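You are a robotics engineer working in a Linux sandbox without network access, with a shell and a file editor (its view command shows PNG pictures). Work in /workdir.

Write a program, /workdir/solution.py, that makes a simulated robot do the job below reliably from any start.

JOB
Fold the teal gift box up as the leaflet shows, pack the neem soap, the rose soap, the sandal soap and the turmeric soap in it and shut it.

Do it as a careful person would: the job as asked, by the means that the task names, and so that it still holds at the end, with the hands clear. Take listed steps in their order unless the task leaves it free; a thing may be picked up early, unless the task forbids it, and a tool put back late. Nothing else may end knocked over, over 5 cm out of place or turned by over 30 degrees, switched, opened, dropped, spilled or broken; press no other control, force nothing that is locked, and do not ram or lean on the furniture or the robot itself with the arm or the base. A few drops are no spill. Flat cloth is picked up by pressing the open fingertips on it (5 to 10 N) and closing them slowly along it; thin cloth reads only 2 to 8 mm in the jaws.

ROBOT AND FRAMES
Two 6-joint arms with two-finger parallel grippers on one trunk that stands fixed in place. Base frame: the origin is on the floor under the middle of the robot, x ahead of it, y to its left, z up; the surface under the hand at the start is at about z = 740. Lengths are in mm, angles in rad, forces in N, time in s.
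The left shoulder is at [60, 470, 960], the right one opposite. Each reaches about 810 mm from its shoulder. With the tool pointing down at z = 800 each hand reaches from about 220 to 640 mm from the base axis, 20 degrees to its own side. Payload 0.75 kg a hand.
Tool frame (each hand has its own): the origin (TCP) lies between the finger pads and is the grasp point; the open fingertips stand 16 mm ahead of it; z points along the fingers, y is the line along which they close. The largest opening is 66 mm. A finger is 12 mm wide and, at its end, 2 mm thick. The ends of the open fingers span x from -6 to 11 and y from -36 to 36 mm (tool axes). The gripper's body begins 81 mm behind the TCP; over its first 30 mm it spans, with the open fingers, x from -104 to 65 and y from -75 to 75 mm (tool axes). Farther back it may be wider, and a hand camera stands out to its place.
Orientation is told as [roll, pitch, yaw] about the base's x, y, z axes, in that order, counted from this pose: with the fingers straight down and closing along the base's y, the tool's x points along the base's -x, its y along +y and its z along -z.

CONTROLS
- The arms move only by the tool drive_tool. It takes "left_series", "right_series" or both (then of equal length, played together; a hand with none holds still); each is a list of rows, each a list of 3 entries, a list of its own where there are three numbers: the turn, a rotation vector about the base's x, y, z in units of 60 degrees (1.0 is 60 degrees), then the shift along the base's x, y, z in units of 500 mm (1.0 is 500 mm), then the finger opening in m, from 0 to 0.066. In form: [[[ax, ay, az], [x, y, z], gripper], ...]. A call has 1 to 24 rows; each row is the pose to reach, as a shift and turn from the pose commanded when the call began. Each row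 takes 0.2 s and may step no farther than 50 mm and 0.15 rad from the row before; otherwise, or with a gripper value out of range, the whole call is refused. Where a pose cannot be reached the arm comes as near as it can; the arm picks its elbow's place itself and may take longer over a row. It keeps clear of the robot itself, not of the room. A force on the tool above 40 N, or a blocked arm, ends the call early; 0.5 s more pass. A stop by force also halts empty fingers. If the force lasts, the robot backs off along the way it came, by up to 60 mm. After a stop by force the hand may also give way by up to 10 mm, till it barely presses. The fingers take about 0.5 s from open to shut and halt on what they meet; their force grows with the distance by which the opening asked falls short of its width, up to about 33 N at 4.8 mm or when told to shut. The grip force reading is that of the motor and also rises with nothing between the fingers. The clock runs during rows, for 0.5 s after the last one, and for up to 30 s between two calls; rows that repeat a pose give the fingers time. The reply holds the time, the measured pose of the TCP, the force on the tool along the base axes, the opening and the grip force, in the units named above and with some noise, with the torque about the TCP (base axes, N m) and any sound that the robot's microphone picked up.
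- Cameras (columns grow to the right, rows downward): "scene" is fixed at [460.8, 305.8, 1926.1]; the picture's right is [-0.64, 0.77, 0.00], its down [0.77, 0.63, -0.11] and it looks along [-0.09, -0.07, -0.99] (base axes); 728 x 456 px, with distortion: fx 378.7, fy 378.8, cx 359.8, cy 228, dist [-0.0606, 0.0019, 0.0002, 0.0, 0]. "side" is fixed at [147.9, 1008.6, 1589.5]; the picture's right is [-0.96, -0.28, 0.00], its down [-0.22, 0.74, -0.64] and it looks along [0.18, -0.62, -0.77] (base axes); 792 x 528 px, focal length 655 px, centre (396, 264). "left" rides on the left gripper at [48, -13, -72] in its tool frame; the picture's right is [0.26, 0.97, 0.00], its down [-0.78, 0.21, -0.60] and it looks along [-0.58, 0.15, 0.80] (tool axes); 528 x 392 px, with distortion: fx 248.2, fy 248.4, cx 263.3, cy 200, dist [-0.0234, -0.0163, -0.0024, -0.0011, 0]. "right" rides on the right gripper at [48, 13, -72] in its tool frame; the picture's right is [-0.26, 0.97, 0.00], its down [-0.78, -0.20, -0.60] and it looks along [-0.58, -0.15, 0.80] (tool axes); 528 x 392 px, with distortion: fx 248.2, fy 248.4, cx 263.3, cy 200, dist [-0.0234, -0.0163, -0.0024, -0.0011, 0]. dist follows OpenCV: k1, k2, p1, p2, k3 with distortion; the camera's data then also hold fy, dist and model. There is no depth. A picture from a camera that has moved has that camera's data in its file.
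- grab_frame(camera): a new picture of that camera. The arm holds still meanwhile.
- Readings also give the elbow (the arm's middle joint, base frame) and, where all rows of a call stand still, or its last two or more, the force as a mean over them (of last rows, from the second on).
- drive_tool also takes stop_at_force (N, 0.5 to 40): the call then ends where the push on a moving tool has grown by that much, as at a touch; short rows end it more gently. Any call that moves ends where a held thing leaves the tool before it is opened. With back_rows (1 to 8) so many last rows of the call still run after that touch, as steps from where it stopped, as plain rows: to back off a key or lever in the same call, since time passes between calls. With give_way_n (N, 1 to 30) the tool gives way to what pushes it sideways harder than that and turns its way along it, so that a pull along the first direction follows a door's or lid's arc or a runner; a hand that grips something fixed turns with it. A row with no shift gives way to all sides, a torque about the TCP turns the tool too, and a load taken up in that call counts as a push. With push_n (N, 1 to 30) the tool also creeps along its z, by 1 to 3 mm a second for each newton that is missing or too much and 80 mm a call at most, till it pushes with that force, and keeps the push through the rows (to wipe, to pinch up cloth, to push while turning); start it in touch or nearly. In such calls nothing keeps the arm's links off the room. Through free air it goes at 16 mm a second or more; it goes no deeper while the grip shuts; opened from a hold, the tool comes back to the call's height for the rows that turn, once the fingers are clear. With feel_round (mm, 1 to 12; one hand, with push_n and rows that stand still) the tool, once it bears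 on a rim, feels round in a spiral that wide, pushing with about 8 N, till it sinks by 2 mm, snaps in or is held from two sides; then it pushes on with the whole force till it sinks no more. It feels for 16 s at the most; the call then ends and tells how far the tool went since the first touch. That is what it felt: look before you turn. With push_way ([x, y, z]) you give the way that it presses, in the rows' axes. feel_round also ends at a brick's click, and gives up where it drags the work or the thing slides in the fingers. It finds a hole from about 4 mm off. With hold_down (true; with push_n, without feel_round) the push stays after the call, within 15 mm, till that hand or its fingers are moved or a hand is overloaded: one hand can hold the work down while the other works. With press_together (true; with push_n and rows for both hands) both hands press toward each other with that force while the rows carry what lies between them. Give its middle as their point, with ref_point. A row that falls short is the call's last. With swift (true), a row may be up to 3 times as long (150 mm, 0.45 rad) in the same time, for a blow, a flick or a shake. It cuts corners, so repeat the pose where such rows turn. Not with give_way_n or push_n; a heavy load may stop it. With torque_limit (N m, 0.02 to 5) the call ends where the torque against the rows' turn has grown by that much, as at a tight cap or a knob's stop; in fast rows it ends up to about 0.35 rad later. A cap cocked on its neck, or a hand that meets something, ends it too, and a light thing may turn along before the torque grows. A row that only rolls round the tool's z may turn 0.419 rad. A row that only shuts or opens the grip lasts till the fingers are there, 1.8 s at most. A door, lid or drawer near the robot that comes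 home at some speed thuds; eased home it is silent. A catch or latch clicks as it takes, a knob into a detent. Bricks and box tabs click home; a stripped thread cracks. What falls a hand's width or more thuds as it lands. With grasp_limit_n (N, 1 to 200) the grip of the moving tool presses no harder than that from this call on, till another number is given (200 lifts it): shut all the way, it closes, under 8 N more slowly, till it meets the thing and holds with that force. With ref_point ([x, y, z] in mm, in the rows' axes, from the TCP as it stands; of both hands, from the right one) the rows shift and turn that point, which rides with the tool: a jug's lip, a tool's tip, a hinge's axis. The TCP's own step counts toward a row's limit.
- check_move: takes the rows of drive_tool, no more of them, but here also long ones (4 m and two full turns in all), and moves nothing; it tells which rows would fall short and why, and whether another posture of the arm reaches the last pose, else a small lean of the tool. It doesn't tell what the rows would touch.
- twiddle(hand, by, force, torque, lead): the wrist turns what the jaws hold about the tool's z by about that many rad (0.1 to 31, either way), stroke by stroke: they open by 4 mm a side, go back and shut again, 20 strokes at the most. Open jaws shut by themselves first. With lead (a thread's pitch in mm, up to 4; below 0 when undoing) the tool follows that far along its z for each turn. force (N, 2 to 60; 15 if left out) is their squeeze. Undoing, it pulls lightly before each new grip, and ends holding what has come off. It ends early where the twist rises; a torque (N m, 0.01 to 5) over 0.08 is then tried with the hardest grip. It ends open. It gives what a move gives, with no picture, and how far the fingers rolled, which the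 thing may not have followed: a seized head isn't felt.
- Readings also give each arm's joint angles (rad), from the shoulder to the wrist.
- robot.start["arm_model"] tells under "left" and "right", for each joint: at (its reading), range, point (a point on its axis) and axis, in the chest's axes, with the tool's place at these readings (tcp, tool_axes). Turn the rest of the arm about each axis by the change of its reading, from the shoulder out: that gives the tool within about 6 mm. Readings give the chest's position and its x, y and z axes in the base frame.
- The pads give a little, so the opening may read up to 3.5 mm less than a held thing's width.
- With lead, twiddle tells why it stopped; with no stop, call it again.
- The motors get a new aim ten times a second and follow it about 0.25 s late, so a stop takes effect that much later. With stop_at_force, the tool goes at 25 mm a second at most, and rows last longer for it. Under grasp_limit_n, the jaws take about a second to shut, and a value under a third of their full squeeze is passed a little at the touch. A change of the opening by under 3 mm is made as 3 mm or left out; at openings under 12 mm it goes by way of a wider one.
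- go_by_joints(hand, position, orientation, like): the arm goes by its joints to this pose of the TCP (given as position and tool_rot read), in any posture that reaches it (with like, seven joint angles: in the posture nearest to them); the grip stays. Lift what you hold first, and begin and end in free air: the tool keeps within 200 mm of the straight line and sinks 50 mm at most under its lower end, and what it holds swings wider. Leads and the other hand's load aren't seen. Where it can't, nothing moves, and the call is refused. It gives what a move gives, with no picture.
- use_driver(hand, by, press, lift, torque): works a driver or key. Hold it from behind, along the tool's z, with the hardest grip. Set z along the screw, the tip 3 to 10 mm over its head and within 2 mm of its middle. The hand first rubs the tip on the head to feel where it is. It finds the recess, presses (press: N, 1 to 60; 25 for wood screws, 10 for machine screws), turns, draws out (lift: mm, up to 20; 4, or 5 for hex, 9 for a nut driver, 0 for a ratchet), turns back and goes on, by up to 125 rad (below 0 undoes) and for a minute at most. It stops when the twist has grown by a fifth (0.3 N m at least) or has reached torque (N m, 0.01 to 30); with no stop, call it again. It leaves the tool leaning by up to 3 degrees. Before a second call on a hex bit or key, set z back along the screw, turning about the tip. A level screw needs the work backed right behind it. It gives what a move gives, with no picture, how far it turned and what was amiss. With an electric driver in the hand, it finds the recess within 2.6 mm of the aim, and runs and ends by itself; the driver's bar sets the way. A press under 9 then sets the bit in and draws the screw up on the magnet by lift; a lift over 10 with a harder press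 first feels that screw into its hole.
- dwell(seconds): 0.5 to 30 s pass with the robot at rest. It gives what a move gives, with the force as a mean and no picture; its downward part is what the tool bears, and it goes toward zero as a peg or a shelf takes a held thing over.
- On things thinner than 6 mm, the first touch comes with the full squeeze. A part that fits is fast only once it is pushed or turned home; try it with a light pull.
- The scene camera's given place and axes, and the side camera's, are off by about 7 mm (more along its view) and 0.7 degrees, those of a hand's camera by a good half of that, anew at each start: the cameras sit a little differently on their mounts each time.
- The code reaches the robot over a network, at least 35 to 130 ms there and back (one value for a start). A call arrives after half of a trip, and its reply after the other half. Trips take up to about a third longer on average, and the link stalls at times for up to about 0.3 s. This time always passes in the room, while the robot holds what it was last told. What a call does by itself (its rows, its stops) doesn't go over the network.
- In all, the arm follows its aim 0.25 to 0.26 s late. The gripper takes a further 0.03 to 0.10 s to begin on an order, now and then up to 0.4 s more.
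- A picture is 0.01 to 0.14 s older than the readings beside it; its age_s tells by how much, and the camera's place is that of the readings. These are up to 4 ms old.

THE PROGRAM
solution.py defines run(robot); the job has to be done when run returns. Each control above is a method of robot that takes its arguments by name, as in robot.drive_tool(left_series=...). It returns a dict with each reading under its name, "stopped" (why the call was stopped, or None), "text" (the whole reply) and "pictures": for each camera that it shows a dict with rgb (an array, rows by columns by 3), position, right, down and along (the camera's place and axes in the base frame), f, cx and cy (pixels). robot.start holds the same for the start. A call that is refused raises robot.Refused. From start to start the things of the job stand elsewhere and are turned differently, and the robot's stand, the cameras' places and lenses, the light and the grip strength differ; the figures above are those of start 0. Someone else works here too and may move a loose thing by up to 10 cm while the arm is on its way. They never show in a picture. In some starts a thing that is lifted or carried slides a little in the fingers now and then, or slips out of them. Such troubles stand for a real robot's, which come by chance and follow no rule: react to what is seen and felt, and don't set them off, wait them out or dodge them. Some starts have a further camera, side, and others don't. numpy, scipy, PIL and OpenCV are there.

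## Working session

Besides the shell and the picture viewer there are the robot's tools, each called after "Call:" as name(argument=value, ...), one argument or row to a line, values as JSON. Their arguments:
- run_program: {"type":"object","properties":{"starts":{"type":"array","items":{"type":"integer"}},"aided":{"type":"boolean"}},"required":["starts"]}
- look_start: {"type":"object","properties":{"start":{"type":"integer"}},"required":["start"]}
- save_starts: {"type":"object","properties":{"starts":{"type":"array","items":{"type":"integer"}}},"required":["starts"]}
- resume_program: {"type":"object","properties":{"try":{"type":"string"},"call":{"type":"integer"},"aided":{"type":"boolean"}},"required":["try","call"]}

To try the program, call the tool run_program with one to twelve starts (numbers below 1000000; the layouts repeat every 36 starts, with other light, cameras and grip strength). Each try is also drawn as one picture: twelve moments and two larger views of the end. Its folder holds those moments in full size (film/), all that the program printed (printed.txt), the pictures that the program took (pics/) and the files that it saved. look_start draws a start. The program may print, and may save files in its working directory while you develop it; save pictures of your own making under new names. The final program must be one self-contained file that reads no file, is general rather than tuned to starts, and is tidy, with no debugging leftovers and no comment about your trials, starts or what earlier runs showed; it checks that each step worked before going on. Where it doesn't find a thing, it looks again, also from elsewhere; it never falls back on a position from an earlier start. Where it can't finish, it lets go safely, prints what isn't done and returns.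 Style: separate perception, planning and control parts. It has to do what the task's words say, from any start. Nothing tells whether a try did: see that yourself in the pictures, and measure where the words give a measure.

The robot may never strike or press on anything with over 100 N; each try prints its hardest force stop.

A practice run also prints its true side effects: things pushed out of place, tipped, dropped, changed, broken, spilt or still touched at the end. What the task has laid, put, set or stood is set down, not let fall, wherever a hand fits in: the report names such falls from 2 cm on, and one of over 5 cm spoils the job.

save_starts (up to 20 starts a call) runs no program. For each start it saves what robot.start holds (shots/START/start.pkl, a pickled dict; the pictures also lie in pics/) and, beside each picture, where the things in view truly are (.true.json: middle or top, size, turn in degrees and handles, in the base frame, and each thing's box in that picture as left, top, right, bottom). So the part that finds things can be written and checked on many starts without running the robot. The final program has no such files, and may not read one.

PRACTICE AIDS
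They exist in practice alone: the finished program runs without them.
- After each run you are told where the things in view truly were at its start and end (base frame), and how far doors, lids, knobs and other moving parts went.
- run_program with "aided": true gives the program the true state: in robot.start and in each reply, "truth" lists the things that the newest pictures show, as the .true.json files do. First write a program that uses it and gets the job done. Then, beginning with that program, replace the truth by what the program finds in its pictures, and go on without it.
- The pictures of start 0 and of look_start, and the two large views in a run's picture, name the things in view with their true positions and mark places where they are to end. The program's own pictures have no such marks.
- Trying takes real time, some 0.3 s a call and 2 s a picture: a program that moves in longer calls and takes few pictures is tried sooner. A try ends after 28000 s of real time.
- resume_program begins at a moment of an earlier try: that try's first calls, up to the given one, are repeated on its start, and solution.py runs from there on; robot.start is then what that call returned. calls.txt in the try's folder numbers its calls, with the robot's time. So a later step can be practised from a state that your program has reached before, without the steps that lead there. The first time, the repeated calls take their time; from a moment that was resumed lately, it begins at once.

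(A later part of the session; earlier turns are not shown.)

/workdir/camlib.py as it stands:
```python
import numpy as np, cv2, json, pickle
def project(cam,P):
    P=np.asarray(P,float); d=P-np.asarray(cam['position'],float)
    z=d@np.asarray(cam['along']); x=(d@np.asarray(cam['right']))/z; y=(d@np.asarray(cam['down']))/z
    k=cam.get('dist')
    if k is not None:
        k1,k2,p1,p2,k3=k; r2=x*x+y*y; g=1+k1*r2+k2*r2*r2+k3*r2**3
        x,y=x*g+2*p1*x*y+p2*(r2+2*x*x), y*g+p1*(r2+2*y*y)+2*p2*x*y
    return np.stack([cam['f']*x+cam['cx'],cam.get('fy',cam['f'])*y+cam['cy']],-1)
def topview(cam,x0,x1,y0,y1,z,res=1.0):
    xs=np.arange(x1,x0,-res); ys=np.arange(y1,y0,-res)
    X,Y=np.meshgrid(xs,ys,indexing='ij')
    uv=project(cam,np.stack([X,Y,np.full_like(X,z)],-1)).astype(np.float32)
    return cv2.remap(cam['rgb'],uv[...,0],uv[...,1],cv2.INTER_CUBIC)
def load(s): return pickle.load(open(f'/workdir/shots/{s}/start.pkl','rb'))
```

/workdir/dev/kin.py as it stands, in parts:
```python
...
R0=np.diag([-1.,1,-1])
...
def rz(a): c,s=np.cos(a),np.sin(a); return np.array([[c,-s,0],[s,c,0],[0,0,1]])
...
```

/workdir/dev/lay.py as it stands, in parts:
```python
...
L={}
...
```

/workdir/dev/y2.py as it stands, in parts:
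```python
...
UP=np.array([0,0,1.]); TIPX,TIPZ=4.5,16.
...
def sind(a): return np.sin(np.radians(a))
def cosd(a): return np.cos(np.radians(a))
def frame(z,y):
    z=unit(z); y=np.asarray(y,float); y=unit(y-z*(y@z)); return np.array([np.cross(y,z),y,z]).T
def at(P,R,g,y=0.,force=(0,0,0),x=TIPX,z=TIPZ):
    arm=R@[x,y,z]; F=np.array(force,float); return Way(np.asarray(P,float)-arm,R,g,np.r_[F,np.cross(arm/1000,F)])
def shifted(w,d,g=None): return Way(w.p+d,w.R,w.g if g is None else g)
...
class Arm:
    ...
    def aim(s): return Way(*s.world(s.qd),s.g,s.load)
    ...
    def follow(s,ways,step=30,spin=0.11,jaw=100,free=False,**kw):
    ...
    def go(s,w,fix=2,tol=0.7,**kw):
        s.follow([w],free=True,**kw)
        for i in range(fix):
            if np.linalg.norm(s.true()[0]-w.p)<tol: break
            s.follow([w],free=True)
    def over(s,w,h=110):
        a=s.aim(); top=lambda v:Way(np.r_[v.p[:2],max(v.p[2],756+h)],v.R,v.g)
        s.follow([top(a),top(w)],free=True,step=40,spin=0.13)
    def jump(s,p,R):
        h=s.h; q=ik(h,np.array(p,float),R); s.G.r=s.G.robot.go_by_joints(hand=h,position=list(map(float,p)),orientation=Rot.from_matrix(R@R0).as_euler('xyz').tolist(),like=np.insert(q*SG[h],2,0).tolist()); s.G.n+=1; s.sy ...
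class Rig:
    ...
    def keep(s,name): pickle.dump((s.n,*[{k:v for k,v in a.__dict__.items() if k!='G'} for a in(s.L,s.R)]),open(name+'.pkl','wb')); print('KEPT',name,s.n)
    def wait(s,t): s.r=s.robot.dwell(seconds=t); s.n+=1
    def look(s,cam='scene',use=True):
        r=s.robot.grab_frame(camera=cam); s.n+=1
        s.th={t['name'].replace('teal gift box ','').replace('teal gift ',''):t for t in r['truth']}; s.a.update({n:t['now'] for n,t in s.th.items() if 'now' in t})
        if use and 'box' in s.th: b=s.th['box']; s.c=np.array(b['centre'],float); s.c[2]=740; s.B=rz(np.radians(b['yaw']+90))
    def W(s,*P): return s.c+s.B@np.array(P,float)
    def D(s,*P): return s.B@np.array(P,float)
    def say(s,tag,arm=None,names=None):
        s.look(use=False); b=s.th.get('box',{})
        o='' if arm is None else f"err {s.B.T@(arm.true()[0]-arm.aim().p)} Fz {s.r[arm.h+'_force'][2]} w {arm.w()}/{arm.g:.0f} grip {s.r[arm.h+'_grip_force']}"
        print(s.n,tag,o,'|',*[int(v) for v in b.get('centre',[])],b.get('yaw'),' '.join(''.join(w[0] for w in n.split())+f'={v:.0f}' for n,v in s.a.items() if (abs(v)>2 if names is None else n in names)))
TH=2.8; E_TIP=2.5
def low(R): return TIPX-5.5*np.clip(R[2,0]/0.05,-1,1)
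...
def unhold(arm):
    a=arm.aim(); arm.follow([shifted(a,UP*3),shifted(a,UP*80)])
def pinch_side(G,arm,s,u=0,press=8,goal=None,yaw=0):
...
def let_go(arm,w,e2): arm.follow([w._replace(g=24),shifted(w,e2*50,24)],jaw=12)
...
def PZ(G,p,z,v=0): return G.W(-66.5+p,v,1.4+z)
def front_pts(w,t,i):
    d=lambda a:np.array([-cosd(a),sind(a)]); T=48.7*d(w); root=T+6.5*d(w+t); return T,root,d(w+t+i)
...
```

```bash
cd /workdir/dev; cat kin.py; cat y2.py
```

```text
import numpy as np
from scipy.spatial.transform import Rotation as Rot
R0=np.diag([-1.,1,-1])
T0=np.array([[0,0,1.],[0,1,0],[-1,0,0]])
LU,OFF,LF,LT=305.85,0.1963,300.0,199.7
SH={'left':np.array([60,470,960.]),'right':np.array([60,-470,960.])}
SG={'left':np.array([-1,1,1,-1,1,-1.]),'right':np.ones(6)}
LO=np.array([-3.054,-1.815,0.035,-3.054,-1.8326,-3.054]); HI=np.array([3.054,1.2217,3.1067,3.054,2.199,3.054])
def rx(a): c,s=np.cos(a),np.sin(a); return np.array([[1,0,0],[0,c,-s],[0,s,c]])
def ry(a): c,s=np.cos(a),np.sin(a); return np.array([[c,0,s],[0,1,0],[-s,0,c]])
def rz(a): c,s=np.cos(a),np.sin(a); return np.array([[c,-s,0],[s,c,0],[0,0,1]])
def joints(r,h): return np.array(r[h+'_joint angles'],float)[[0,1,3,4,5,6]]*SG[h]
def pose(r,h): return np.array(r[h+'_position'],float), Rot.from_euler('xyz',r[h+'_tool_rot']).as_matrix()@R0
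def chain(h,q):
    A=rz(q[0]); el=SH[h]+A@ry(q[1]+OFF)@[0,0,LU]
    F=A@ry(q[1]+q[2]-np.pi/2); w=el+F[:,0]*LF
    G=F@rx(q[3]); R=G@ry(q[4])@rx(q[5])@T0
    pts=np.array([SH[h],SH[h],el,w,w,w]); ax=np.array([[0,0,1],A[:,1],A[:,1],F[:,0],G[:,1],R[:,2]])
    return w+R[:,2]*LT,R,pts,ax
def fk(h,q): return chain(h,q)[:2]
def jac(h,q):
    p,R,pts,ax=chain(h,q); return np.vstack([np.cross(ax,p-pts).T,ax.T])
def wrap(a): return (a+np.pi)%(2*np.pi)-np.pi
def ik(h,p,R,near=None):
    w=p-R[:,2]*LT-SH[h]; a=np.arctan2(w[1],w[0]); r=np.hypot(w[0],w[1]); d=np.hypot(r,w[2])
    if d>LU+LF-0.01: return None
    q2=np.arctan2(r,w[2])-np.arccos((LU*LU+d*d-LF*LF)/(2*LU*d))-OFF
    q3=np.pi-np.arccos((LU*LU+LF*LF-d*d)/(2*LU*LF))+OFF
    M=(rz(a)@ry(q2+q3-np.pi/2)).T@R@T0.T
    q5=np.arccos(np.clip(M[0,0],-1,1)); q4=np.arctan2(M[1,0],-M[2,0]); q6=np.arctan2(M[0,1],M[0,2])
    s=[np.array([a,q2,q3,q4,q5,q6]),np.array([a,q2,q3,wrap(q4+np.pi),-q5,wrap(q6+np.pi)])]
    if near is None: return s[0]
    return min(s,key=lambda q:np.abs(q-near).sum())
def margin(q): return -1 if q is None else min((q-LO).min(),(HI-q).min())
def eul(*e): return Rot.from_euler('xyz',np.radians(e)).as_matrix()@R0
import pickle,os
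from collections import namedtuple
np.set_printoptions(linewidth=220,suppress=True,precision=1)
DEAD=np.array([3,16,8,2,4.5,3.5])/1000; SAG=np.array([0,3.2,1.1,8,3,0])/1000; STIFF=np.array([105,245,280,30,80,12.])
CAL={'left':np.array([-0.2,4.6,-10.7,-13.8,-2.5,-27])/1000,'right':np.array([7.3,4.8,-4.3,-32.9,12.7,14])/1000}
BIAS={'left':np.array([0,0,0.5]),'right':np.array([0,0,0.3])}
UP=np.array([0,0,1.]); TIPX,TIPZ=4.5,16.
Way=namedtuple('Way','p R g load',defaults=[None,np.zeros(6)])
def grav(h,q):
    p,R,pts,ax=chain(h,q); g=np.array([0,0,-9.81])
    ms=[(0.8,(pts[1]+pts[2])/2,2),(0.75,(pts[2]+pts[3])/2,3),(1.0,pts[3]+R[:,2]*85,6)]
    return np.array([sum(ax[j]@np.cross((c-pts[j])/1000,m*g) for m,c,k in ms if j<k) for j in range(6)])
def rv(R): return Rot.from_matrix(R).as_rotvec()
def turn(axis,deg): return Rot.from_rotvec(np.asarray(axis,float)*np.radians(deg)).as_matrix()
def slerp(A,B,t): return Rot.from_rotvec(rv(B@A.T)*t).as_matrix()@A
def unit(v): v=np.asarray(v,float); return v/np.linalg.norm(v)
def sind(a): return np.sin(np.radians(a))
def cosd(a): return np.cos(np.radians(a))
def frame(z,y):
    z=unit(z); y=np.asarray(y,float); y=unit(y-z*(y@z)); return np.array([np.cross(y,z),y,z]).T
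def at(P,R,g,y=0.,force=(0,0,0),x=TIPX,z=TIPZ):
    arm=R@[x,y,z]; F=np.array(force,float); return Way(np.asarray(P,float)-arm,R,g,np.r_[F,np.cross(arm/1000,F)])
def shifted(w,d,g=None): return Way(w.p+d,w.R,w.g if g is None else g)
BODY=np.array([[x,y,z] for x in(-37,25) for y in(-75,0,75) for z in(-72,-103)]+[[62,y,z] for y in(-28,28) for z in(-73,-93)]+[[x,y,z] for x in(-114,-60) for y in(-22,22) for z in(-96,-145)]+[[x,y,-200] for x in(-35,35) for y in(-35,35)])
def clear(h,q,g):
    p,R=fk(h,q); P=p+np.r_[BODY,[[x,s*(g/2+26),-50] for x in(-27,27) for s in(1,-1)]]@R.T
    d=np.maximum(P[:,0]-183,P[:,2]-830).min(); z=P[:,2].min()-743
    if min(d,z)<3: print('CLEAR',h,p,round(d),round(z))
def grid(xs,ys,zs): return np.array([[x,y,z] for x in np.linspace(*xs) for y in np.linspace(*ys) for z in np.linspace(*zs)])
HULL=np.r_[grid((-37,25,4),(-75,75,9),(-72,-103,3)),grid((40,62,2),(-28,28,4),(-73,-93,2)),grid((-114,-40,5),(-22,22,3),(-96,-145,4)),grid((-35,35,4),(-40,40,4),(-103,-230,7))]
def hull(h,q,g):
    p,R=fk(h,q); F=[[x*(5+0.33*(16-z)),s*(g/2+t*(2+0.36*(16-z))),z] for z in(16,0,-20,-35,-50,-70) for x in(-1,0,1) for s in(1,-1) for t in(0,1)]; return p+np.r_[HULL,F]@R.T
def apart(G,arm,q,g):
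    from scipy.spatial import cKDTree
    o=G.R if arm is G.L else G.L; d=cKDTree(hull(o.h,o.qd+CAL[o.h],o.g)).query(hull(arm.h,q,g))[0].min()
    if d<22: print('HANDS',arm.h,fk(arm.h,q)[0],round(d))
class Arm:
    def __init__(s,G,h): s.G,s.h=G,h; s.fr=np.zeros(6); s.g=min(66,G.r[h+'_width']); s.load=np.zeros(6); s.sync()
    def q(s):
        j=joints(s.G.r,s.h); k=ik(s.h,*pose(s.G.r,s.h),j); return j if k is None or abs(j[4])<0.3 else k
    def world(s,q): p,R=fk(s.h,q+CAL[s.h]); return p+BIAS[s.h],R
    def true(s): return s.world(s.q())
    def aim(s): return Way(*s.world(s.qd),s.g,s.load)
    def w(s): return s.G.r[s.h+'_width']
    def command(s,q,fr,load):
        J=jac(s.h,q); J[:3]/=1000; return q-SAG*grav(s.h,q)+DEAD*fr+J.T@load/STIFF
    def sync(s): s.qd=s.q(); s.qc=s.command(s.qd,s.fr,s.load)
    def rows(s,ways,step,spin,jaw):
        a=s.aim(); out=[]; q=s.qd; fr=s.fr.copy()
        for b in ways:
            b=Way(*b); b=b._replace(g=a.g) if b.g is None else b
            n=int(max(np.linalg.norm(b.p-a.p)/step,np.linalg.norm(rv(b.R@a.R.T))/spin,abs(b.g-a.g)/jaw,np.linalg.norm((b.load-a.load)[:3])/8))+1
            for k in range(1,n+1):
                t=k/n; qn=ik(s.h,a.p+(b.p-a.p)*t-BIAS[s.h],slerp(a.R,b.R,t),q+CAL[s.h])
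                assert margin(qn)>0.02,(s.h,b.p,qn)
                clear(s.h,qn,a.g+(b.g-a.g)*t); apart(s.G,s,qn,a.g+(b.g-a.g)*t)
                qn=qn-CAL[s.h]; fr=np.clip(fr+(qn-q)/0.0015,-1,1); q=qn
                out.append((q,fr.copy(),a.g+(b.g-a.g)*t,a.load+(b.load-a.load)*t))
            a=b
        return out
    def follow(s,ways,step=30,spin=0.11,jaw=100,free=False,**kw):
        if free: s.sync()
        out=[]; G=s.G; last=s.qc
        for q,fr,g,load in s.rows(ways,step,spin,jaw):
            qc=s.command(q,fr,load); (p0,A),(p1,B)=fk(s.h,last),fk(s.h,qc); n=int(max(np.linalg.norm(p1-p0)/48,np.linalg.norm(rv(B@A.T))/0.145))+1
            out+=[(last+(qc-last)*k/n,q,fr,g,load) for k in range(1,n+1)]; last=qc
        for i in range(0,len(out),24):
            c0=fk(s.h,s.qc); ser=[]
            for qc,q,fr,g,load in out[i:i+24]:
                p,R=fk(s.h,qc)
                ser.append([(rv(R@c0[1].T)/(np.pi/3)).tolist(),((p-c0[0])/500).tolist(),float(np.clip(g,0,66))/1000])
            G.r=G.robot.drive_tool(**{s.h+'_series':ser},**kw); G.n+=1
            s.qc,s.qd,s.fr,s.g,s.load=qc,q,fr,g,load
            t=[l for l in G.r['text'].split('\n') if any(w in l.lower() for w in('click','thud','sound','crack','hear','reach','short'))]
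            if t or G.r['stopped']: print('  !!',G.n,G.r['stopped'],t)
            if G.r['stopped']: s.load=np.zeros(6); s.sync(); return False
        return True
    def go(s,w,fix=2,tol=0.7,**kw):
        s.follow([w],free=True,**kw)
        for i in range(fix):
            if np.linalg.norm(s.true()[0]-w.p)<tol: break
            s.follow([w],free=True)
    def over(s,w,h=110):
        a=s.aim(); top=lambda v:Way(np.r_[v.p[:2],max(v.p[2],756+h)],v.R,v.g)
        s.follow([top(a),top(w)],free=True,step=40,spin=0.13)
    def jump(s,p,R):
        h=s.h; q=ik(h,np.array(p,float),R); s.G.r=s.G.robot.go_by_joints(hand=h,position=list(map(float,p)),orientation=Rot.from_matrix(R@R0).as_euler('xyz').tolist(),like=np.insert(q*SG[h],2,0).tolist()); s.G.n+=1; s.sync()
class Rig:
    def __init__(s,robot,state=None):
        s.robot=robot; s.r=robot.start; s.n=0; s.L,s.R=Arm(s,'left'),Arm(s,'right'); s.a={}
        if state and os.path.exists('/workdir/runs/'+state+'.pkl') and not hasattr(robot,'put'):
            s.n,l,r=pickle.load(open('/workdir/runs/'+state+'.pkl','rb')); s.L.__dict__.update(l); s.R.__dict__.update(r)
    def keep(s,name): pickle.dump((s.n,*[{k:v for k,v in a.__dict__.items() if k!='G'} for a in(s.L,s.R)]),open(name+'.pkl','wb')); print('KEPT',name,s.n)
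    def wait(s,t): s.r=s.robot.dwell(seconds=t); s.n+=1
    def look(s,cam='scene',use=True):
        r=s.robot.grab_frame(camera=cam); s.n+=1
        s.th={t['name'].replace('teal gift box ','').replace('teal gift ',''):t for t in r['truth']}; s.a.update({n:t['now'] for n,t in s.th.items() if 'now' in t})
        if use and 'box' in s.th: b=s.th['box']; s.c=np.array(b['centre'],float); s.c[2]=740; s.B=rz(np.radians(b['yaw']+90))
    def W(s,*P): return s.c+s.B@np.array(P,float)
    def D(s,*P): return s.B@np.array(P,float)
    def say(s,tag,arm=None,names=None):
        s.look(use=False); b=s.th.get('box',{})
        o='' if arm is None else f"err {s.B.T@(arm.true()[0]-arm.aim().p)} Fz {s.r[arm.h+'_force'][2]} w {arm.w()}/{arm.g:.0f} grip {s.r[arm.h+'_grip_force']}"
        print(s.n,tag,o,'|',*[int(v) for v in b.get('centre',[])],b.get('yaw'),' '.join(''.join(w[0] for w in n.split())+f'={v:.0f}' for n,v in s.a.items() if (abs(v)>2 if names is None else n in names)))
TH=2.8; E_TIP=2.5
def low(R): return TIPX-5.5*np.clip(R[2,0]/0.05,-1,1)
def rest_of(th): return float(np.interp(th,[17,22,30,46,59,86,125,170],[0,5,10,20,28,44,68,95]))
class Flap:
    def __init__(s,G,arm,H,n,Lp,sg,lean=0,press=17,names=None):
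        s.G,s.arm,s.H,s.n,s.Lp,s.sg,s.press,s.names=G,arm,H,n,Lp,sg,press,names; s.ax=np.cross(n,UP); s.R0=turn(n,lean)@frame(-UP,sg*n); s.x=low(s.R0)
    def way(s,d,phi,g,z=-0.5,f=1,cmd=None):
        R=turn(s.ax,phi)@s.R0; w=at(s.H-s.n*(d+E_TIP)+UP*(TH+z),R,g,-s.sg*(g/2+E_TIP),-UP*s.press*f,x=s.x)
        return w if cmd is None else w._replace(g=cmd)
    def land(s,d,phi,h,g=66):
        arm=s.arm; arm.over(s.way(d,phi,g,h,0),h); arm.go(s.way(d,phi,g,4,0),fix=1)
        arm.follow([s.way(d,phi,g,0,0),s.way(d,phi,g)],step=3)
    def gap(s,d,p,th):
        e=d+E_TIP; Lp=s.Lp; rel=th-p; edge=e*cosd(p)+Lp*cosd(rel)+1.4*sind(rel)-E_TIP-0.098*(Lp*sind(rel)-e*sind(p))
        return max(edge,(e*sind(th)+1.4-1.4*cosd(th))/sind(rel)-E_TIP) if rel>70 else edge
    def stuck(s,d,p,th0,k=1): return p+np.degrees(np.arcsin(min((s.Lp*sind(th0)+k*(d+E_TIP)*sind(p))/s.Lp,sind(75))))
    def prise(s,th0,top=47,d=12):
        G,arm=s.G,s.arm; g0=s.Lp+d+4; p0=-3 if th0<2.5 else 0; s.land(d,p0,60,g0)
        arm.follow([s.way(d,p0,g0-4.5,cmd=20)],grasp_limit_n=11); G.wait(0.5); print('    closed',tips(G,arm,s))
        g1=arm.w(); d1=g1-s.Lp+1
        if d1<2: return s.off(d,0,g0)
        gs=[(p,g1+s.gap(d1,p,s.stuck(d1,p,0))-s.gap(d1,0,0)) for p in np.r_[p0+0.7,p0+1.7,p0+3,np.linspace(5,top,15)]]
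        arm.follow([s.way(d,p,g,cmd=20) for p,g in gs]); G.wait(1); G.say('tilted '+tips(G,arm,s),None,s.names)
        s.off(d,top,g0)
    def bend(s,th0,target,top=45,dmax=30):
        G,arm=s.G,s.arm; ways=[]; d=min(dmax,61-s.Lp*cosd(th0)); s.land(d,0,65)
        for p in np.linspace(0,top,10): th=min(s.stuck(d,p,th0-2,0.85),target); ways.append(s.way(d,p,s.gap(d,p,th)))
        if th-top>44: ways+=[s.way(d,top,s.gap(d,top,t)) for t in np.linspace(th,target,6)[1:]]; th=target
        arm.follow(ways,jaw=4,grasp_limit_n=16); G.wait(4 if th==target else 0.5); G.say(f'held {th:.0f} d {d:.0f} '+tips(G,arm,s),None,s.names)
        s.off(d,top,min(66,max(arm.w()+12,d+s.Lp*cosd(0.55*th-10)+5)))
    def off(s,d,top,g):
        arm=s.arm; arm.g=arm.w(); ws=[s.way(d,top,(arm.g+g)/2,3,0),s.way(d,min(top,28),g,10,0),s.way(d,min(top,20),g,55,0)]
        if not arm.follow([arm.aim()._replace(load=np.zeros(6))]+ws,step=20,jaw=8): arm.follow(ws,step=20,jaw=8)
def fold(G,name,Hb,nb,Lp,target,rest,sg,lean=0,arm=None,dmax=30):
    for k in range(7):
        G.look(); a=sum(G.a.get(n,0) for n in name); print('  ',name[0],round(a),G.c[:2])
        if a>rest: return
        assert k<6
        F=Flap(G,arm or G.L,G.W(*Hb,0),G.D(*nb,0),Lp,sg,lean,names=name)
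        if a<11: F.prise(a)
        else: F.bend(a,target,dmax=dmax)
def side_frame(G,s,ang,u=0):
    e2=G.D(0,s*cosd(ang),sind(ang)); return G.W(u,s*101.5,1.4),e2,G.D(0,-s*sind(ang),cosd(ang))
def carry(G,arm,s,goal,yaw,u=0):
    G.look(); H,e2,n=side_frame(G,s,G.a['left side' if s>0 else 'right side'],u); R=frame(-e2,-s*n)
    w=at(H+e2*26,R,30); arm.over(shifted(w,e2*40),60); arm.go(w,fix=1); arm.follow([w._replace(g=0)],jaw=8,grasp_limit_n=15); G.wait(0.5)
    c0=G.c; y0=np.arctan2(G.B[1,0],G.B[0,0]); c1=np.array([*goal,740.]); ws=[]
    for t in np.linspace(0,1,5)[1:]:
        T=rz((np.radians(yaw)-y0)*t); ws.append(Way(c0+(c1-c0)*t+T@(w.p-c0),T@R,0))
    arm.follow(ws,step=15,spin=0.05); arm.go(ws[-1],fix=1); G.say('carried',arm)
    arm.follow([ws[-1]._replace(g=30),shifted(ws[-1],T@e2*40,30)],jaw=10)
def tips(G,arm,F):
    p,R=arm.true(); g=arm.w(); o=[]
    for sg in(-F.sg,F.sg):
        P=np.array([p+R@[x,sg*(g/2+t),TIPZ] for x in(-1,10) for t in(0,E_TIP)]); o.append((P[:,2].min()-740,(P[[0,2]][np.argmin(P[[0,2],2])]-F.H)@F.n))
    return f"A z {o[0][0]:.1f} n {o[0][1]:.1f} B z {o[1][0]:.1f} n {o[1][1]:.1f} w {g} grip {G.r[arm.h+'_grip_force']} Fz {G.r[arm.h+'_force'][2]} M {np.array(G.r[arm.h+'_moment'])@F.ax:.2f}"

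def hold(G,arm,u,v,dirv=None,tilt=30,press=15):
    P=G.W(u,v,TH); dirv=unit(np.r_[(P-SH[arm.h])[:2],0]) if dirv is None else unit(G.D(*dirv,0))
    R=frame(dirv*sind(tilt)-UP*cosd(tilt),np.cross(UP,dirv)); w=lambda z,f=0:at(P+UP*z,R,0,0,-UP*press*f,x=low(R))
    arm.over(w(70),70); arm.follow([w(6),w(0)],step=20); arm.follow([w(-0.5,1)],step=3)
def unhold(arm):
    a=arm.aim(); arm.follow([shifted(a,UP*3),shifted(a,UP*80)])
def pinch_side(G,arm,s,u=0,press=8,goal=None,yaw=0):
    G.look(); H,e2,n=side_frame(G,s,G.a['left side' if s>0 else 'right side'],u); R=frame(-e2,-s*n)
    w=at(H+e2*26,R,30); arm.over(shifted(w,e2*45),70); arm.go(w,fix=1); arm.follow([w._replace(g=0)]*3,jaw=8,grasp_limit_n=22)
    if goal is not None:
        c0=G.c; y0=np.arctan2(G.B[1,0],G.B[0,0]); c1=np.array([*goal,740.]); ws=[]
        for t in np.linspace(0,1,5)[1:]:
            T=rz((np.radians(yaw)-y0)*t); ws.append(Way(c0+(c1-c0)*t+T@(w.p-c0),T@R,0))
        arm.follow(ws,step=15,spin=0.05); w=ws[-1]; e2=T@e2; arm.go(w,fix=1); G.say('carried',arm)
        if hasattr(G.robot,'put'): G.th['box'].update(centre=[*goal,741])
    if press: arm.follow([w._replace(g=0,load=np.r_[0,0,-press,0,0,0.])])
    return w,e2
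def let_go(arm,w,e2): arm.follow([w._replace(g=24),shifted(w,e2*50,24)],jaw=12)
def ear(G,arm,s,k,rad=38,dip=22,top=152,back=90):
    sn='left' if s>0 else 'right'; name=f"{sn} {'back' if k>0 else 'front'} ear"; G.look()
    H,e2,n=side_frame(G,s,G.a[sn+' side'],63 if k>0 else -63.5); t0=G.D(k,0,0); lv=H+e2*(46.5-dip)
    lean=6 if k>0 and s<0 else 0; flip=-1 if k<0 and s>0 else 1
    def way(a,g):
        t=cosd(a)*t0+sind(a)*n; return at(lv+t*(rad+lean*0.25),frame(t*sind(lean)-e2*cosd(lean),flip*np.cross(e2,t)),g,x=2.5)
    w=way(G.a[name],30); q=ik(arm.h,w.p+e2*70,w.R)
    if abs(q[5]-arm.qd[5])>1.5: a=arm.aim(); arm.follow([Way(np.r_[a.p[:2],880],a.R,30)]); arm.jump(w.p+e2*110,w.R)
    arm.over(shifted(w,e2*45),70); arm.go(w,fix=1); arm.follow([w._replace(g=0)],jaw=8,grasp_limit_n=25); G.wait(0.5); G.say('pinched',arm)
    arm.follow([way(a,0) for a in np.linspace(G.a[name],90,12)[1:]],spin=0.145); G.say('mid',arm)
    arm.follow([way(a,0) for a in np.linspace(90,top,9)[1:]],spin=0.145); G.wait(3); G.say('top',arm)
    arm.follow([way(a,0) for a in np.linspace(top,back,9)[1:]],spin=0.145); let_go(arm,way(back,0),e2); G.say('ear done')

def PZ(G,p,z,v=0): return G.W(-66.5+p,v,1.4+z)
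def front_pts(w,t,i):
    d=lambda a:np.array([-cosd(a),sind(a)]); T=48.7*d(w); root=T+6.5*d(w+t); return T,root,d(w+t+i)
def raise_front(G,arm,v=10,top=55,sg=1):
    G.look(); w0,t,i=G.a['front wall'],G.a['wall top'],G.a['inner wall']
    def way(w,g):
        T,root,d=front_pts(w,t,i); e=G.D(d[0],0,d[1]); return at(PZ(G,*(root+d*23),v),frame(-e,sg*G.D(-d[1],0,d[0])),g),e
    w,e=way(w0,30); arm.over(shifted(w,e*45),80); arm.go(w,fix=1); arm.follow([w._replace(g=0)]*3,jaw=8,grasp_limit_n=20); G.say('pinched',arm)
    arm.follow([way(a,0)[0] for a in np.linspace(w0,top,9)[1:]]); G.wait(1); G.say('raised',arm)
    arm.follow([way(a,0)[0] for a in np.linspace(top,top*0.5,5)[1:]]); let_go(arm,*way(top*0.5,0)); G.say('let go')
def roll(G,arm,v=10,sg=1):
    G.look(); w0=G.a['front wall']
    def way(p,z,tilt,g,cmd=None):
        R=frame(G.D(sind(tilt),0,-cosd(tilt)),sg*G.D(-1,0,0)); w=at(PZ(G,p,z,v),R,g,sg*g/2); return w if cmd is None else w._replace(g=cmd)
    def behind(w,r,tilt): return way(-r*cosd(w)-1.4*sind(w),r*sind(w)-1.4*cosd(w),tilt,66)
    s=way(-64,3,20,66); arm.over(shifted(s,UP*80),90); arm.go(s,fix=1); G.say('behind',arm)
    arm.follow([way(-48,3,20,66)]+[behind(w,40,20) for w in np.linspace(max(w0,20),90,8)],step=10); G.say('wall up',arm); G.look(arm.h,False)
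    arm.follow([way(-1.4,44,20,66),way(-1.4,44,36,66),way(-1.4,44,36,42)],jaw=8); G.say('over',arm); G.look(arm.h,False)
    for tag,ws in(('level',[way(-1.4,42,15,38)]),('down',[way(-1.4,34,5,34)]),('more',[way(-1.4,24,0,28)]),('shut',[way(-1.4,16,0,18)]),('click',[way(-1.4,12,0,8,cmd=0)]*3)):
        arm.follow(ws,jaw=3,step=4,spin=0.06,grasp_limit_n=200); G.say(tag,arm)
    G.look(arm.h,False); w=way(-5,12,0,24); arm.follow([w,shifted(w,UP*70)],jaw=8); G.say('rolled')
```

View /workdir/pics/l3.png

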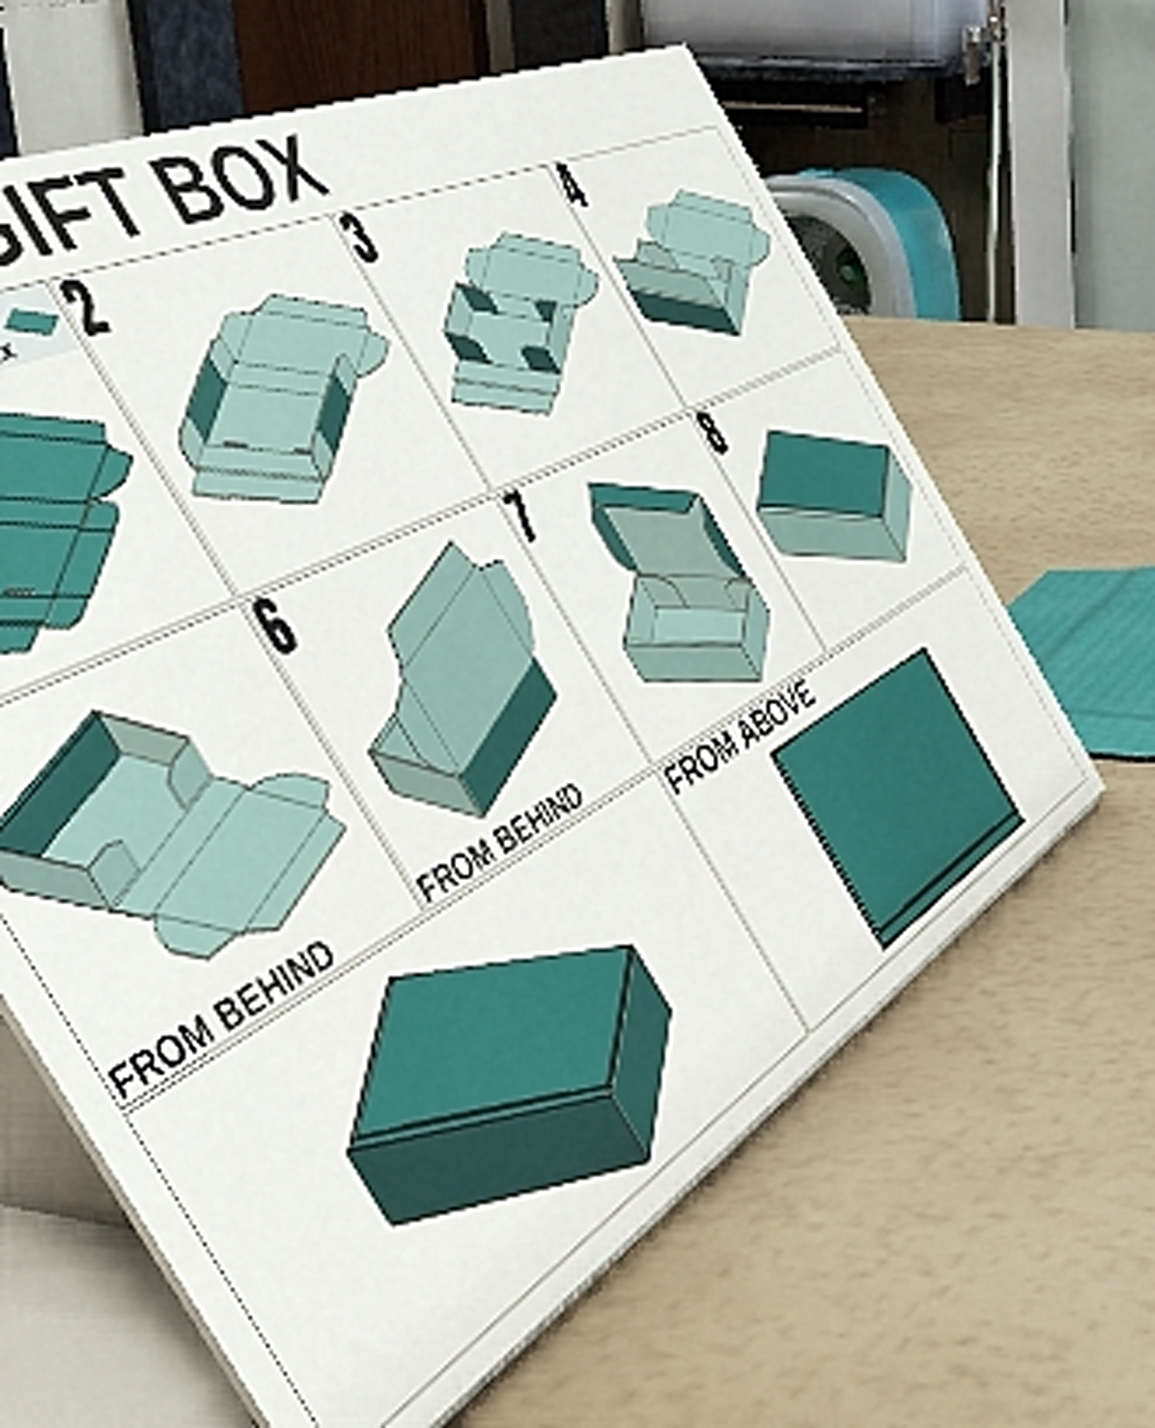

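```bash
cd /workdir; cat dev/e22.py; cat dev/mock.py; cat runs/035_start9/printed.txt; ls runs/035_start9 runs/035_start9/film runs/035_start9/pics | head -80
```

```text
def run(robot):
    G=Rig(robot)
    if hasattr(robot,'put'): G.R.jump([330,-250,930],R0); G.L.jump([300,100,900],rz(np.pi/2)@R0)
    fold(G,['inner wall','wall top'],(-118,10),(-1,0),49,140,62,1); G.say('creased'); G.keep('creased')
    h=pinch_side(G,G.R,-1,u=38); raise_front(G,G.L,v=25); G.L.follow([shifted(G.L.aim(),UP*30)]); G.L.jump([330,190,900],rz(-np.pi/2)@R0); G.look(); G.keep("raised"); roll(G,G.L,v=28,sg=-1); let_go(G.R,*h); G.say('end'); G.keep('rolled')
import os,sys,pickle,json,glob,copy,numpy as np
import kin as K
from scipy.spatial.transform import Rotation as Rot
class Mock:
    class Refused(Exception): pass
    def __init__(s,n):
        s.start=pickle.load(open(f'/workdir/shots/{n}/start.pkl','rb')); th={}
        for f in glob.glob(f'/workdir/shots/{n}/pics/*.true.json'):
            for t in json.load(open(f))['things']: th[t['name']]=t
        for n in 'left side,right side,left front ear,right front ear,left back ear,right back ear,front wall,wall top,inner wall,back wall,lid,lid flap,left lid wing,right lid wing'.split(','): th.setdefault('teal gift box '+n,{'name':'teal gift box '+n,'now':0.0}); th['teal gift box '+n]['now']=float(os.environ.get(n.replace(' ','_'),sys.argv[2])) if len(sys.argv)>2 else 0.
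        if len(sys.argv)>3: th['teal gift box'].update(centre=[float(sys.argv[3]),float(sys.argv[4]),741],yaw=-90.)
        s.start['truth']=list(th.values()); s.r=dict(s.start); s.r['text']=''; s.t=0; s.calls=0
        s.q={h:K.joints(s.r,h) for h in K.SH}
    def put(s,h,q):
        s.q[h]=q; p,R=K.fk(h,q); s.r[h+'_position']=p; s.r[h+'_tool_rot']=Rot.from_matrix(R@K.R0).as_euler('xyz'); s.r[h+'_joint angles']=np.insert(q*K.SG[h],2,0)
    def drive_tool(s,**kw):
        for h in K.SH:
            ser=kw.get(h+'_series')
            if not ser: continue
            assert len(ser)<=24
            p0,R0=K.fk(h,s.q[h]); lp,lR=p0,R0
            for a,d,g in ser:
                p=p0+np.array(d)*500; R=Rot.from_rotvec(np.array(a)*np.pi/3).as_matrix()@R0
                assert np.linalg.norm(p-lp)<50 and Rot.from_matrix(R@lR.T).magnitude()<0.15 and 0<=g<=0.066,(p-lp,Rot.from_matrix(R@lR.T).magnitude(),g)
                q=K.ik(h,p,R,s.q[h])
                if K.margin(q)<0: print('MOCK out of reach',h,p,q); continue
                s.put(h,q); lp,lR=p,R; s.r[h+'_width']=g*1000
            n=len(ser)
        s.t+=0.5+0.2*n; s.calls+=1; s.r['time']=s.t; return dict(s.r)
    def go_by_joints(s,hand,position,orientation,like):
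        s.put(hand,K.ik(hand,np.array(position),Rot.from_euler('xyz',orientation).as_matrix()@K.R0,np.delete(like,2)*K.SG[hand])); return dict(s.r)
    def dwell(s,seconds): assert 0.5<=seconds<=30; s.t+=seconds; return dict(s.r)
    def grab_frame(s,camera): return {k:s.r[k] for k in('pictures','truth','text')}
if __name__=='__main__':
    import runpy,os; os.chdir('/tmp'); m=Mock(int(sys.argv[1])); runpy.run_path('/workdir/solution.py')['run'](m); print('mock ok',m.calls,'calls',round(m.t),'s')
   inner wall 0 [412.  97.]
    closed A z 2.0 n -7.1 B z -0.8 n 48.3 w 55.5 grip 10.1 Fz 23.4 M -0.61
12 tilted A z 2.0 n -5.4 B z 38.3 n 27.4 w 47.5 grip 8.7 Fz 22.4 M -0.51  | 415 97 742 -89.0 wt=20 iw=32
   inner wall 18 [417.  97.]
  !! 19 stopped in row 11 (left hand): the held thing left the tool; the commanded pose is now the measured one []
21 held 74 d 14 A z 1.5 n -9.2 B z 39.8 n 27.3 w 51.7 grip 0.0 Fz 2.0 M 0.02  | 428 96 743 -90.0 wt=2 iw=16
   inner wall 21 [431. 101.]
30 held 78 d 15 A z 1.8 n -11.5 B z 38.3 n 24.1 w 49.8 grip 0.1 Fz 20.1 M -0.53  | 430 101 742 -89.0 wt=20 iw=52
   inner wall 32 [434. 101.]
39 held 140 d 19 A z 1.7 n -18.4 B z 12.5 n -9.2 w 12.9 grip 0.0 Fz 26.9 M 0.04  | 434 101 742 -89.0 wt=16 iw=128
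   inner wall 81 [439. 101.]
42 creased  | 439 101 742 -88.0 lfe=86 wt=9 iw=73 rfe=85 ls=65 rs=72 lbe=84 rbe=83
KEPT creased 42
54 pinched err [ 1.9 -2.  -0.3] Fz 3.2 w 2.3/0 grip 20.9 | 439 96 742 -88.0 lfe=86 wt=9 iw=73 rfe=85 ls=65 rs=73 lbe=84 rbe=83
57 raised err [-1.9 -3.8 -0.8] Fz 2.7 w 1.9/0 grip 20.4 | 450 94 753 -91.0 lfe=86 wt=13 fw=27 iw=95 rfe=85 ls=65 rs=78 lbe=84 rbe=83 bw=3
60 let go  | 441 94 743 -88.0 lfe=86 wt=9 fw=10 iw=73 rfe=85 ls=65 rs=73 lbe=84 rbe=83
KEPT raised 63
68 behind err [ 0.  -1.  -1.8] Fz 4.0 w 66.1/66 grip 0.0 | 440 94 742 -87.0 lfe=86 wt=9 fw=10 iw=73 rfe=85 ls=65 rs=73 lbe=84 rbe=83
70 wall up err [-4.7 -0.1 -3.5] Fz 2.8 w 66.1/66 grip 0.1 | 468 90 757 -97.0 lfe=86 wt=9 fw=35 iw=73 rfe=85 ls=65 rs=82 lbe=84 rbe=83 bw=3
73 over err [-0.9 -2.2 -4.8] Fz 3.6 w 43.7/42 grip 1.8 | 464 92 758 -96.0 lfe=86 wt=7 fw=38 iw=65 rfe=85 ls=65 rs=82 lbe=84 rbe=83 bw=3
76 level err [-2.8 -1.6 -2.5] Fz 2.6 w 38.8/38 grip 1.6 | 465 93 758 -97.0 lfe=86 wt=8 fw=44 iw=62 rfe=85 ls=65 rs=82 lbe=84 rbe=83 bw=3
78 down err [-2.3 -1.  -1.4] Fz 2.3 w 33.8/34 grip 1.9 | 463 93 748 -96.0 lfe=86 wt=8 fw=52 iw=62 rfe=85 ls=65 rs=76 lbe=84 rbe=83
HANDS left [384.9 114.6 780.9] 21
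80 more err [-3.4 -2.6  1. ] Fz 8.5 w 29.3/28 grip 3.2 | 462 92 742 -95.0 lfe=86 wt=8 fw=54 iw=62 rfe=85 ls=65 rs=74 lbe=84 rbe=83
HANDS left [380.  114.4 772.9] 22
82 shut err [-2.7 -3.4  4.3] Fz 15.5 w 20.1/18 grip 12.9 | 467 89 742 -96.0 lfe=86 wt=10 fw=47 iw=59 rfe=85 ls=65 rs=74 lbe=84 rbe=83
84 click err [ 3.8 -4.5 11.3] Fz 19.0 w 16.0/0 grip 25.7 | 467 89 742 -96.0 lfe=86 wt=14 fw=51 iw=46 rfe=85 ls=65 rs=74 lbe=84 rbe=83
HANDS left [378.3 114.3 768.9] 22
HANDS left [379.4 114.4 768.9] 21
87 rolled  | 460 95 766 -97.0 lfe=86 wt=7 fw=55 iw=54 rfe=85 ls=65 rs=85 lbe=84 rbe=83 bw=4 rlw=3
89 end  | 444 95 742 -89.0 lfe=86 wt=9 fw=26 iw=72 rfe=85 ls=65 rs=73 lbe=84 rbe=83 rlw=3
KEPT rolled 89
runs/035_start9:
calls.txt
creased.pkl
film
film.png
pics
printed.txt
raised.pkl
rolled.pkl
solution.py

runs/035_start9/film:
00_276s.png
01_308s.png
02_320s.png
03_334s.png
04_352s.png
05_360s.png
06_376s.png
07_380s.png
08_390s.png
09_395s.png
10_400s.png
11_404s.png

runs/035_start9/pics:
259_scene.json
259_scene.png
268_scene.json
268_scene.png
270_scene.json
270_scene.png
277_scene.json
277_scene.png
279_scene.json
279_scene.png
286_scene.json
286_scene.png
288_scene.json
288_scene.png
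295_scene.json
295_scene.png
297_scene.json
297_scene.png
298_scene.json
298_scene.png
299_scene.json
299_scene.png
305_scene.json
305_scene.png
310_scene.json
310_scene.png
313_scene.json
313_scene.png
316_scene.json
316_scene.png
319_scene.json
319_scene.png
320_scene.json
320_scene.png
324_scene.json
324_scene.png
326_scene.json
326_scene.png
327_left.json
327_left.png
329_scene.json
329_scene.png
330_left.json
330_left.png
332_scene.json
332_scene.png
334_scene.json
334_scene.png
336_scene.json
336_scene.png
338_scene.json
338_scene.png
340_scene.json
340_scene.png
```

```bash
cd /workdir/dev; cat lay.py; python3 -c "
from lay import L
import numpy as np
names=set()
for s in range(36): names|=set(L[s])
print([n for n in names if 'gift box ' not in n])
for s in range(36):
    d=L[s]; o=[]
    for n in d:
        if n=='teal gift box' or 'tray' in n or 'leaflet' in n: o.append((n[:6],[int(v) for v in d[n].get('centre',d[n].get('top'))[:2]],d[n].get('yaw')))
    print(s,sorted(o))
"; grep -n "HALF" flatfit.py | head -3
```

```text
import sys; sys.path.insert(0,'..')
import json,glob,numpy as np,pickle
L={}
for s in range(36):
    th={}
    for f in glob.glob(f'/workdir/shots/{s}/pics/*.true.json'):
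        for t in json.load(open(f))['things']: th[t['name']]=t
    L[s]=th
if __name__=='__main__':
    for s,th in L.items():
        b=th.get('teal gift box'); t=th.get('guest soap tray')
        st=pickle.load(open(f'/workdir/shots/{s}/start.pkl','rb'))
        print(s,b and (b['centre'][:2],round(b['yaw']+90)),t and (t['centre'][:2],round(t['yaw'])),'side' in st['pictures'])
['sandal soap', 'rose soap', 'teal gift box', 'turmeric soap', 'guest soap tray', 'neem soap']
0 [('guest ', [362, -186], 62.0), ('teal g', [265, 215], -86.0)]
1 [('guest ', [437, -183], -20.0), ('teal g', [298, 138], -88.0)]
2 [('guest ', [447, -33], -90.0), ('teal g', [301, 260], -107.0)]
3 [('teal g', [389, 271], -87.0)]
4 [('teal g', [370, 152], -70.0)]
5 [('guest ', [460, -211], 77.0), ('teal g', [331, 87], -78.0)]
6 [('guest ', [382, -133], -39.0), ('teal g', [270, 233], -90.0)]
7 [('guest ', [429, -233], -84.0), ('teal g', [345, 65], -79.0)]
8 [('guest ', [355, -153], 154.0), ('teal g', [321, 195], -96.0)]
9 [('guest ', [428, -280], 167.0), ('teal g', [342, 49], -95.0)]
10 [('teal g', [274, 34], -83.0)]
11 [('teal g', [308, 143], -101.0)]
12 [('teal g', [326, 158], -71.0)]
13 [('guest ', [405, -55], -39.0), ('teal g', [273, 226], -70.0)]
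14 [('guest ', [414, -99], -171.0), ('teal g', [406, 202], -90.0)]
15 [('guest ', [464, -211], -124.0), ('teal g', [318, 172], -84.0)]
16 [('teal g', [285, 234], -75.0)]
17 [('guest ', [446, -199], -146.0), ('teal g', [325, 98], -90.0)]
18 [('guest ', [399, -121], -46.0), ('teal g', [291, 197], -88.0)]
19 [('teal g', [275, 112], -120.0)]
20 [('guest ', [364, -203], -137.0), ('teal g', [309, 156], -83.0)]
21 [('guest ', [427, -243], -115.0), ('teal g', [366, 105], -83.0)]
22 [('guest ', [524, -159], 28.0), ('teal g', [402, 149], -81.0)]
23 [('guest ', [500, -74], 136.0), ('teal g', [417, 279], -90.0)]
24 [('guest ', [526, -161], 48.0), ('teal g', [373, 129], -86.0)]
25 [('guest ', [373, -306], 19.0), ('teal g', [324, 86], -86.0)]
26 [('guest ', [373, -230], 91.0), ('teal g', [366, 149], -97.0)]
27 [('guest ', [413, -131], 22.0), ('teal g', [310, 192], -85.0)]
28 [('teal g', [349, 144], -95.0)]
29 [('guest ', [461, -124], -61.0), ('teal g', [362, 219], -97.0)]
30 [('guest ', [381, -198], -135.0), ('teal g', [356, 162], -76.0)]
31 [('guest ', [351, -97], 98.0), ('teal g', [266, 201], -83.0)]
32 [('guest ', [375, -104], -135.0), ('teal g', [270, 199], -90.0)]
33 [('teal g', [409, 319], -86.0)]
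34 [('guest ', [462, -126], 81.0), ('teal g', [290, 170], -101.0)]
35 [('teal g', [292, 153], -74.0)]
7:HALF=[(-167,0),(-167,39),(-170.2,41),(-170.2,71),(-167,73),(-167,96.5),(-122,99.3),(-122,104.5),(-122,138),(-104,148),(-64,148),(-64,149.7),(63,149.7),(63,148),(100,148),(118,138),(118,104.5),(120.5,99),(125,112.5),(140,126),(163,137.5),(214,137.5),(229.5,99),(237.5,98.5),(237.5,92),(276.5,81),(276.5,0)]
23:def fit(cam,c,yaw,half=HALF,x=None):
64:    for u,v in HALF:
```

```bash
cd /workdir/dev; cat > y3.py <<'EOF'
def hold2(G,arm,u,v,tilt=25,press=17,lu=0):
    P=G.W(u,v,TH); R=frame(G.D(sind(lu),sind(tilt),-cosd(tilt)),G.D(0,1,0)); w=lambda z,f=0:at(P+UP*z,R,0,0,-UP*press*f,x=low(R))
    arm.over(w(80),80); arm.follow([w(6),w(0)],step=20); arm.follow([w(-0.5,1)],step=3)
def raise_front(G,arm,v=10,top=80,sg=1,k=0.6):
    G.look(); w0,t,i=G.a['front wall'],G.a['wall top'],G.a['inner wall']
    def way(w,g):
        T,root,d=front_pts(w,t,i-(1-k)*(w-w0)); e=G.D(d[0],0,d[1]); return at(PZ(G,*(root+d*23),v),frame(-e,sg*G.D(-d[1],0,d[0])),g),e
    w,e=way(w0,30); arm.over(shifted(w,e*45),80); arm.go(w,fix=1); arm.follow([w._replace(g=0)]*3,jaw=8,grasp_limit_n=20); G.say('pinched',arm,FN)
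    arm.follow([way(a,0)[0] for a in np.linspace(w0,top,9)[1:]]); G.wait(2); G.say('raised',arm,FN)
    arm.follow([way(a,0)[0] for a in np.linspace(top,top*0.5,5)[1:]]); let_go(arm,*way(top*0.5,0)); G.say('let go',None,FN)
FN=['front wall','wall top','inner wall','left side','right side','left front ear','right front ear']
def roll(G,arm,v=10,sg=1,big=32):
    G.look(); w0=G.a['front wall']
    def way(p,z,tilt,g,cmd=None):
        R=frame(G.D(sind(tilt),0,-cosd(tilt)),sg*G.D(-1,0,0)); w=at(PZ(G,p,z,v),R,g,sg*g/2); return w if cmd is None else w._replace(g=cmd)
    def behind(w,r,tilt): return way(-r*cosd(w)-1.4*sind(w),r*sind(w)-1.4*cosd(w),tilt,66)
    z0=max(4,40*sind(w0)-8); p0=-55*cosd(w0)-10
    s=way(p0,z0,15,66); arm.over(shifted(s,UP*80),90); arm.go(s,fix=1); G.say('behind',arm,FN)
    arm.follow([way(p0+15,z0,15,66)]+[behind(w,40,20) for w in np.linspace(w0+5,90,8)],step=10); G.say('wall up',arm,FN)
    arm.follow([way(-1.4,44,20,66),way(-1.4,44,big,66),way(-1.4,44,big,42)],jaw=8); G.say('over',arm,FN); G.look(arm.h,False)
    for tag,ws in(('level',[way(-1.4,42,15,38)]),('down',[way(-1.4,34,5,34)]),('more',[way(-1.4,24,0,28)]),('shut',[way(-1.4,16,0,18)]),('click',[way(-1.4,12,0,8,cmd=0)]*3)):
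        arm.follow(ws,jaw=3,step=4,spin=0.06,grasp_limit_n=200); G.say(tag,arm,FN)
    G.look(arm.h,False); w=way(-5,12,0,24); arm.follow([w,shifted(w,UP*70)],jaw=8); G.say('rolled')
EOF
cat > e23.py <<'EOF'
def run(robot):
    G=Rig(robot,'035_start9/creased')
    if hasattr(robot,'put'): G.R.jump([330,-250,930],R0); G.L.jump([300,100,900],rz(np.pi/2)@R0)
    G.L.follow([shifted(G.L.aim(),np.array([0,80,60.]))])
    h=pinch_side(G,G.R,-1,u=0,press=0,goal=(395,85),yaw=-15); let_go(G.R,*h)
    if hasattr(robot,'put'): G.th['box'].update(yaw=-105)
    G.look(); hold2(G,G.R,15,-50); G.say('held',G.R); G.keep('held')
    raise_front(G,G.L,v=45); G.keep("raised")
    if hasattr(robot,'put'): G.th['front wall']['now']=38
    roll(G,G.L,v=20); unhold(G.R); G.say('end'); G.keep('rolled')
EOF
cat kin.py y2.py y3.py e23.py > ../solution.py; left_side=66 right_side=72 inner_wall=73 wall_top=9 python3 mock.py 9 0 439 101 2>&1 | grep -v "^[0-9]" | tail -20
```

```text
HANDS left [347.4 149.  825.4] 15
HANDS left [335.5 152.2 823.6] 18
KEPT raised 30
Traceback (most recent call last):
  File "/workdir/dev/mock.py", line 35, in <module>
    import runpy,os; os.chdir('/tmp'); m=Mock(int(sys.argv[1])); runpy.run_path('/workdir/solution.py')['run'](m); print('mock ok',m.calls,'calls',round(m.t),'s')
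                                                                 ~~~~~~~~~~~~~~~~~~~~~~~~~~~~~~~~~~~~~~~~~~~~~^^^
  File "/workdir/solution.py", line 281, in run
    roll(G,G.L,v=20); unhold(G.R); G.say('end'); G.keep('rolled')
    ~~~~^^^^^^^^^^^^
  File "/workdir/solution.py", line 268, in roll
    arm.follow([way(-1.4,44,20,66),way(-1.4,44,big,66),way(-1.4,44,big,42)],jaw=8); G.say('over',arm,FN); G.look(arm.h,False)
    ~~~~~~~~~~^^^^^^^^^^^^^^^^^^^^^^^^^^^^^^^^^^^^^^^^^^^^^^^^^^^^^^^^^^^^^^^^^^^^
  File "/workdir/solution.py", line 99, in follow
    for q,fr,g,load in s.rows(ways,step,spin,jaw):
                       ~~~~~~^^^^^^^^^^^^^^^^^^^^
  File "/workdir/solution.py", line 90, in rows
    assert margin(qn)>0.02,(s.h,b.p,qn)
           ^^^^^^^^^^^^^^^
AssertionError: ('left', array([354.6, 121.2, 816.5]), array([-1. ,  0.4,  2. ,  0.9,  0.5, -3.1]))
```

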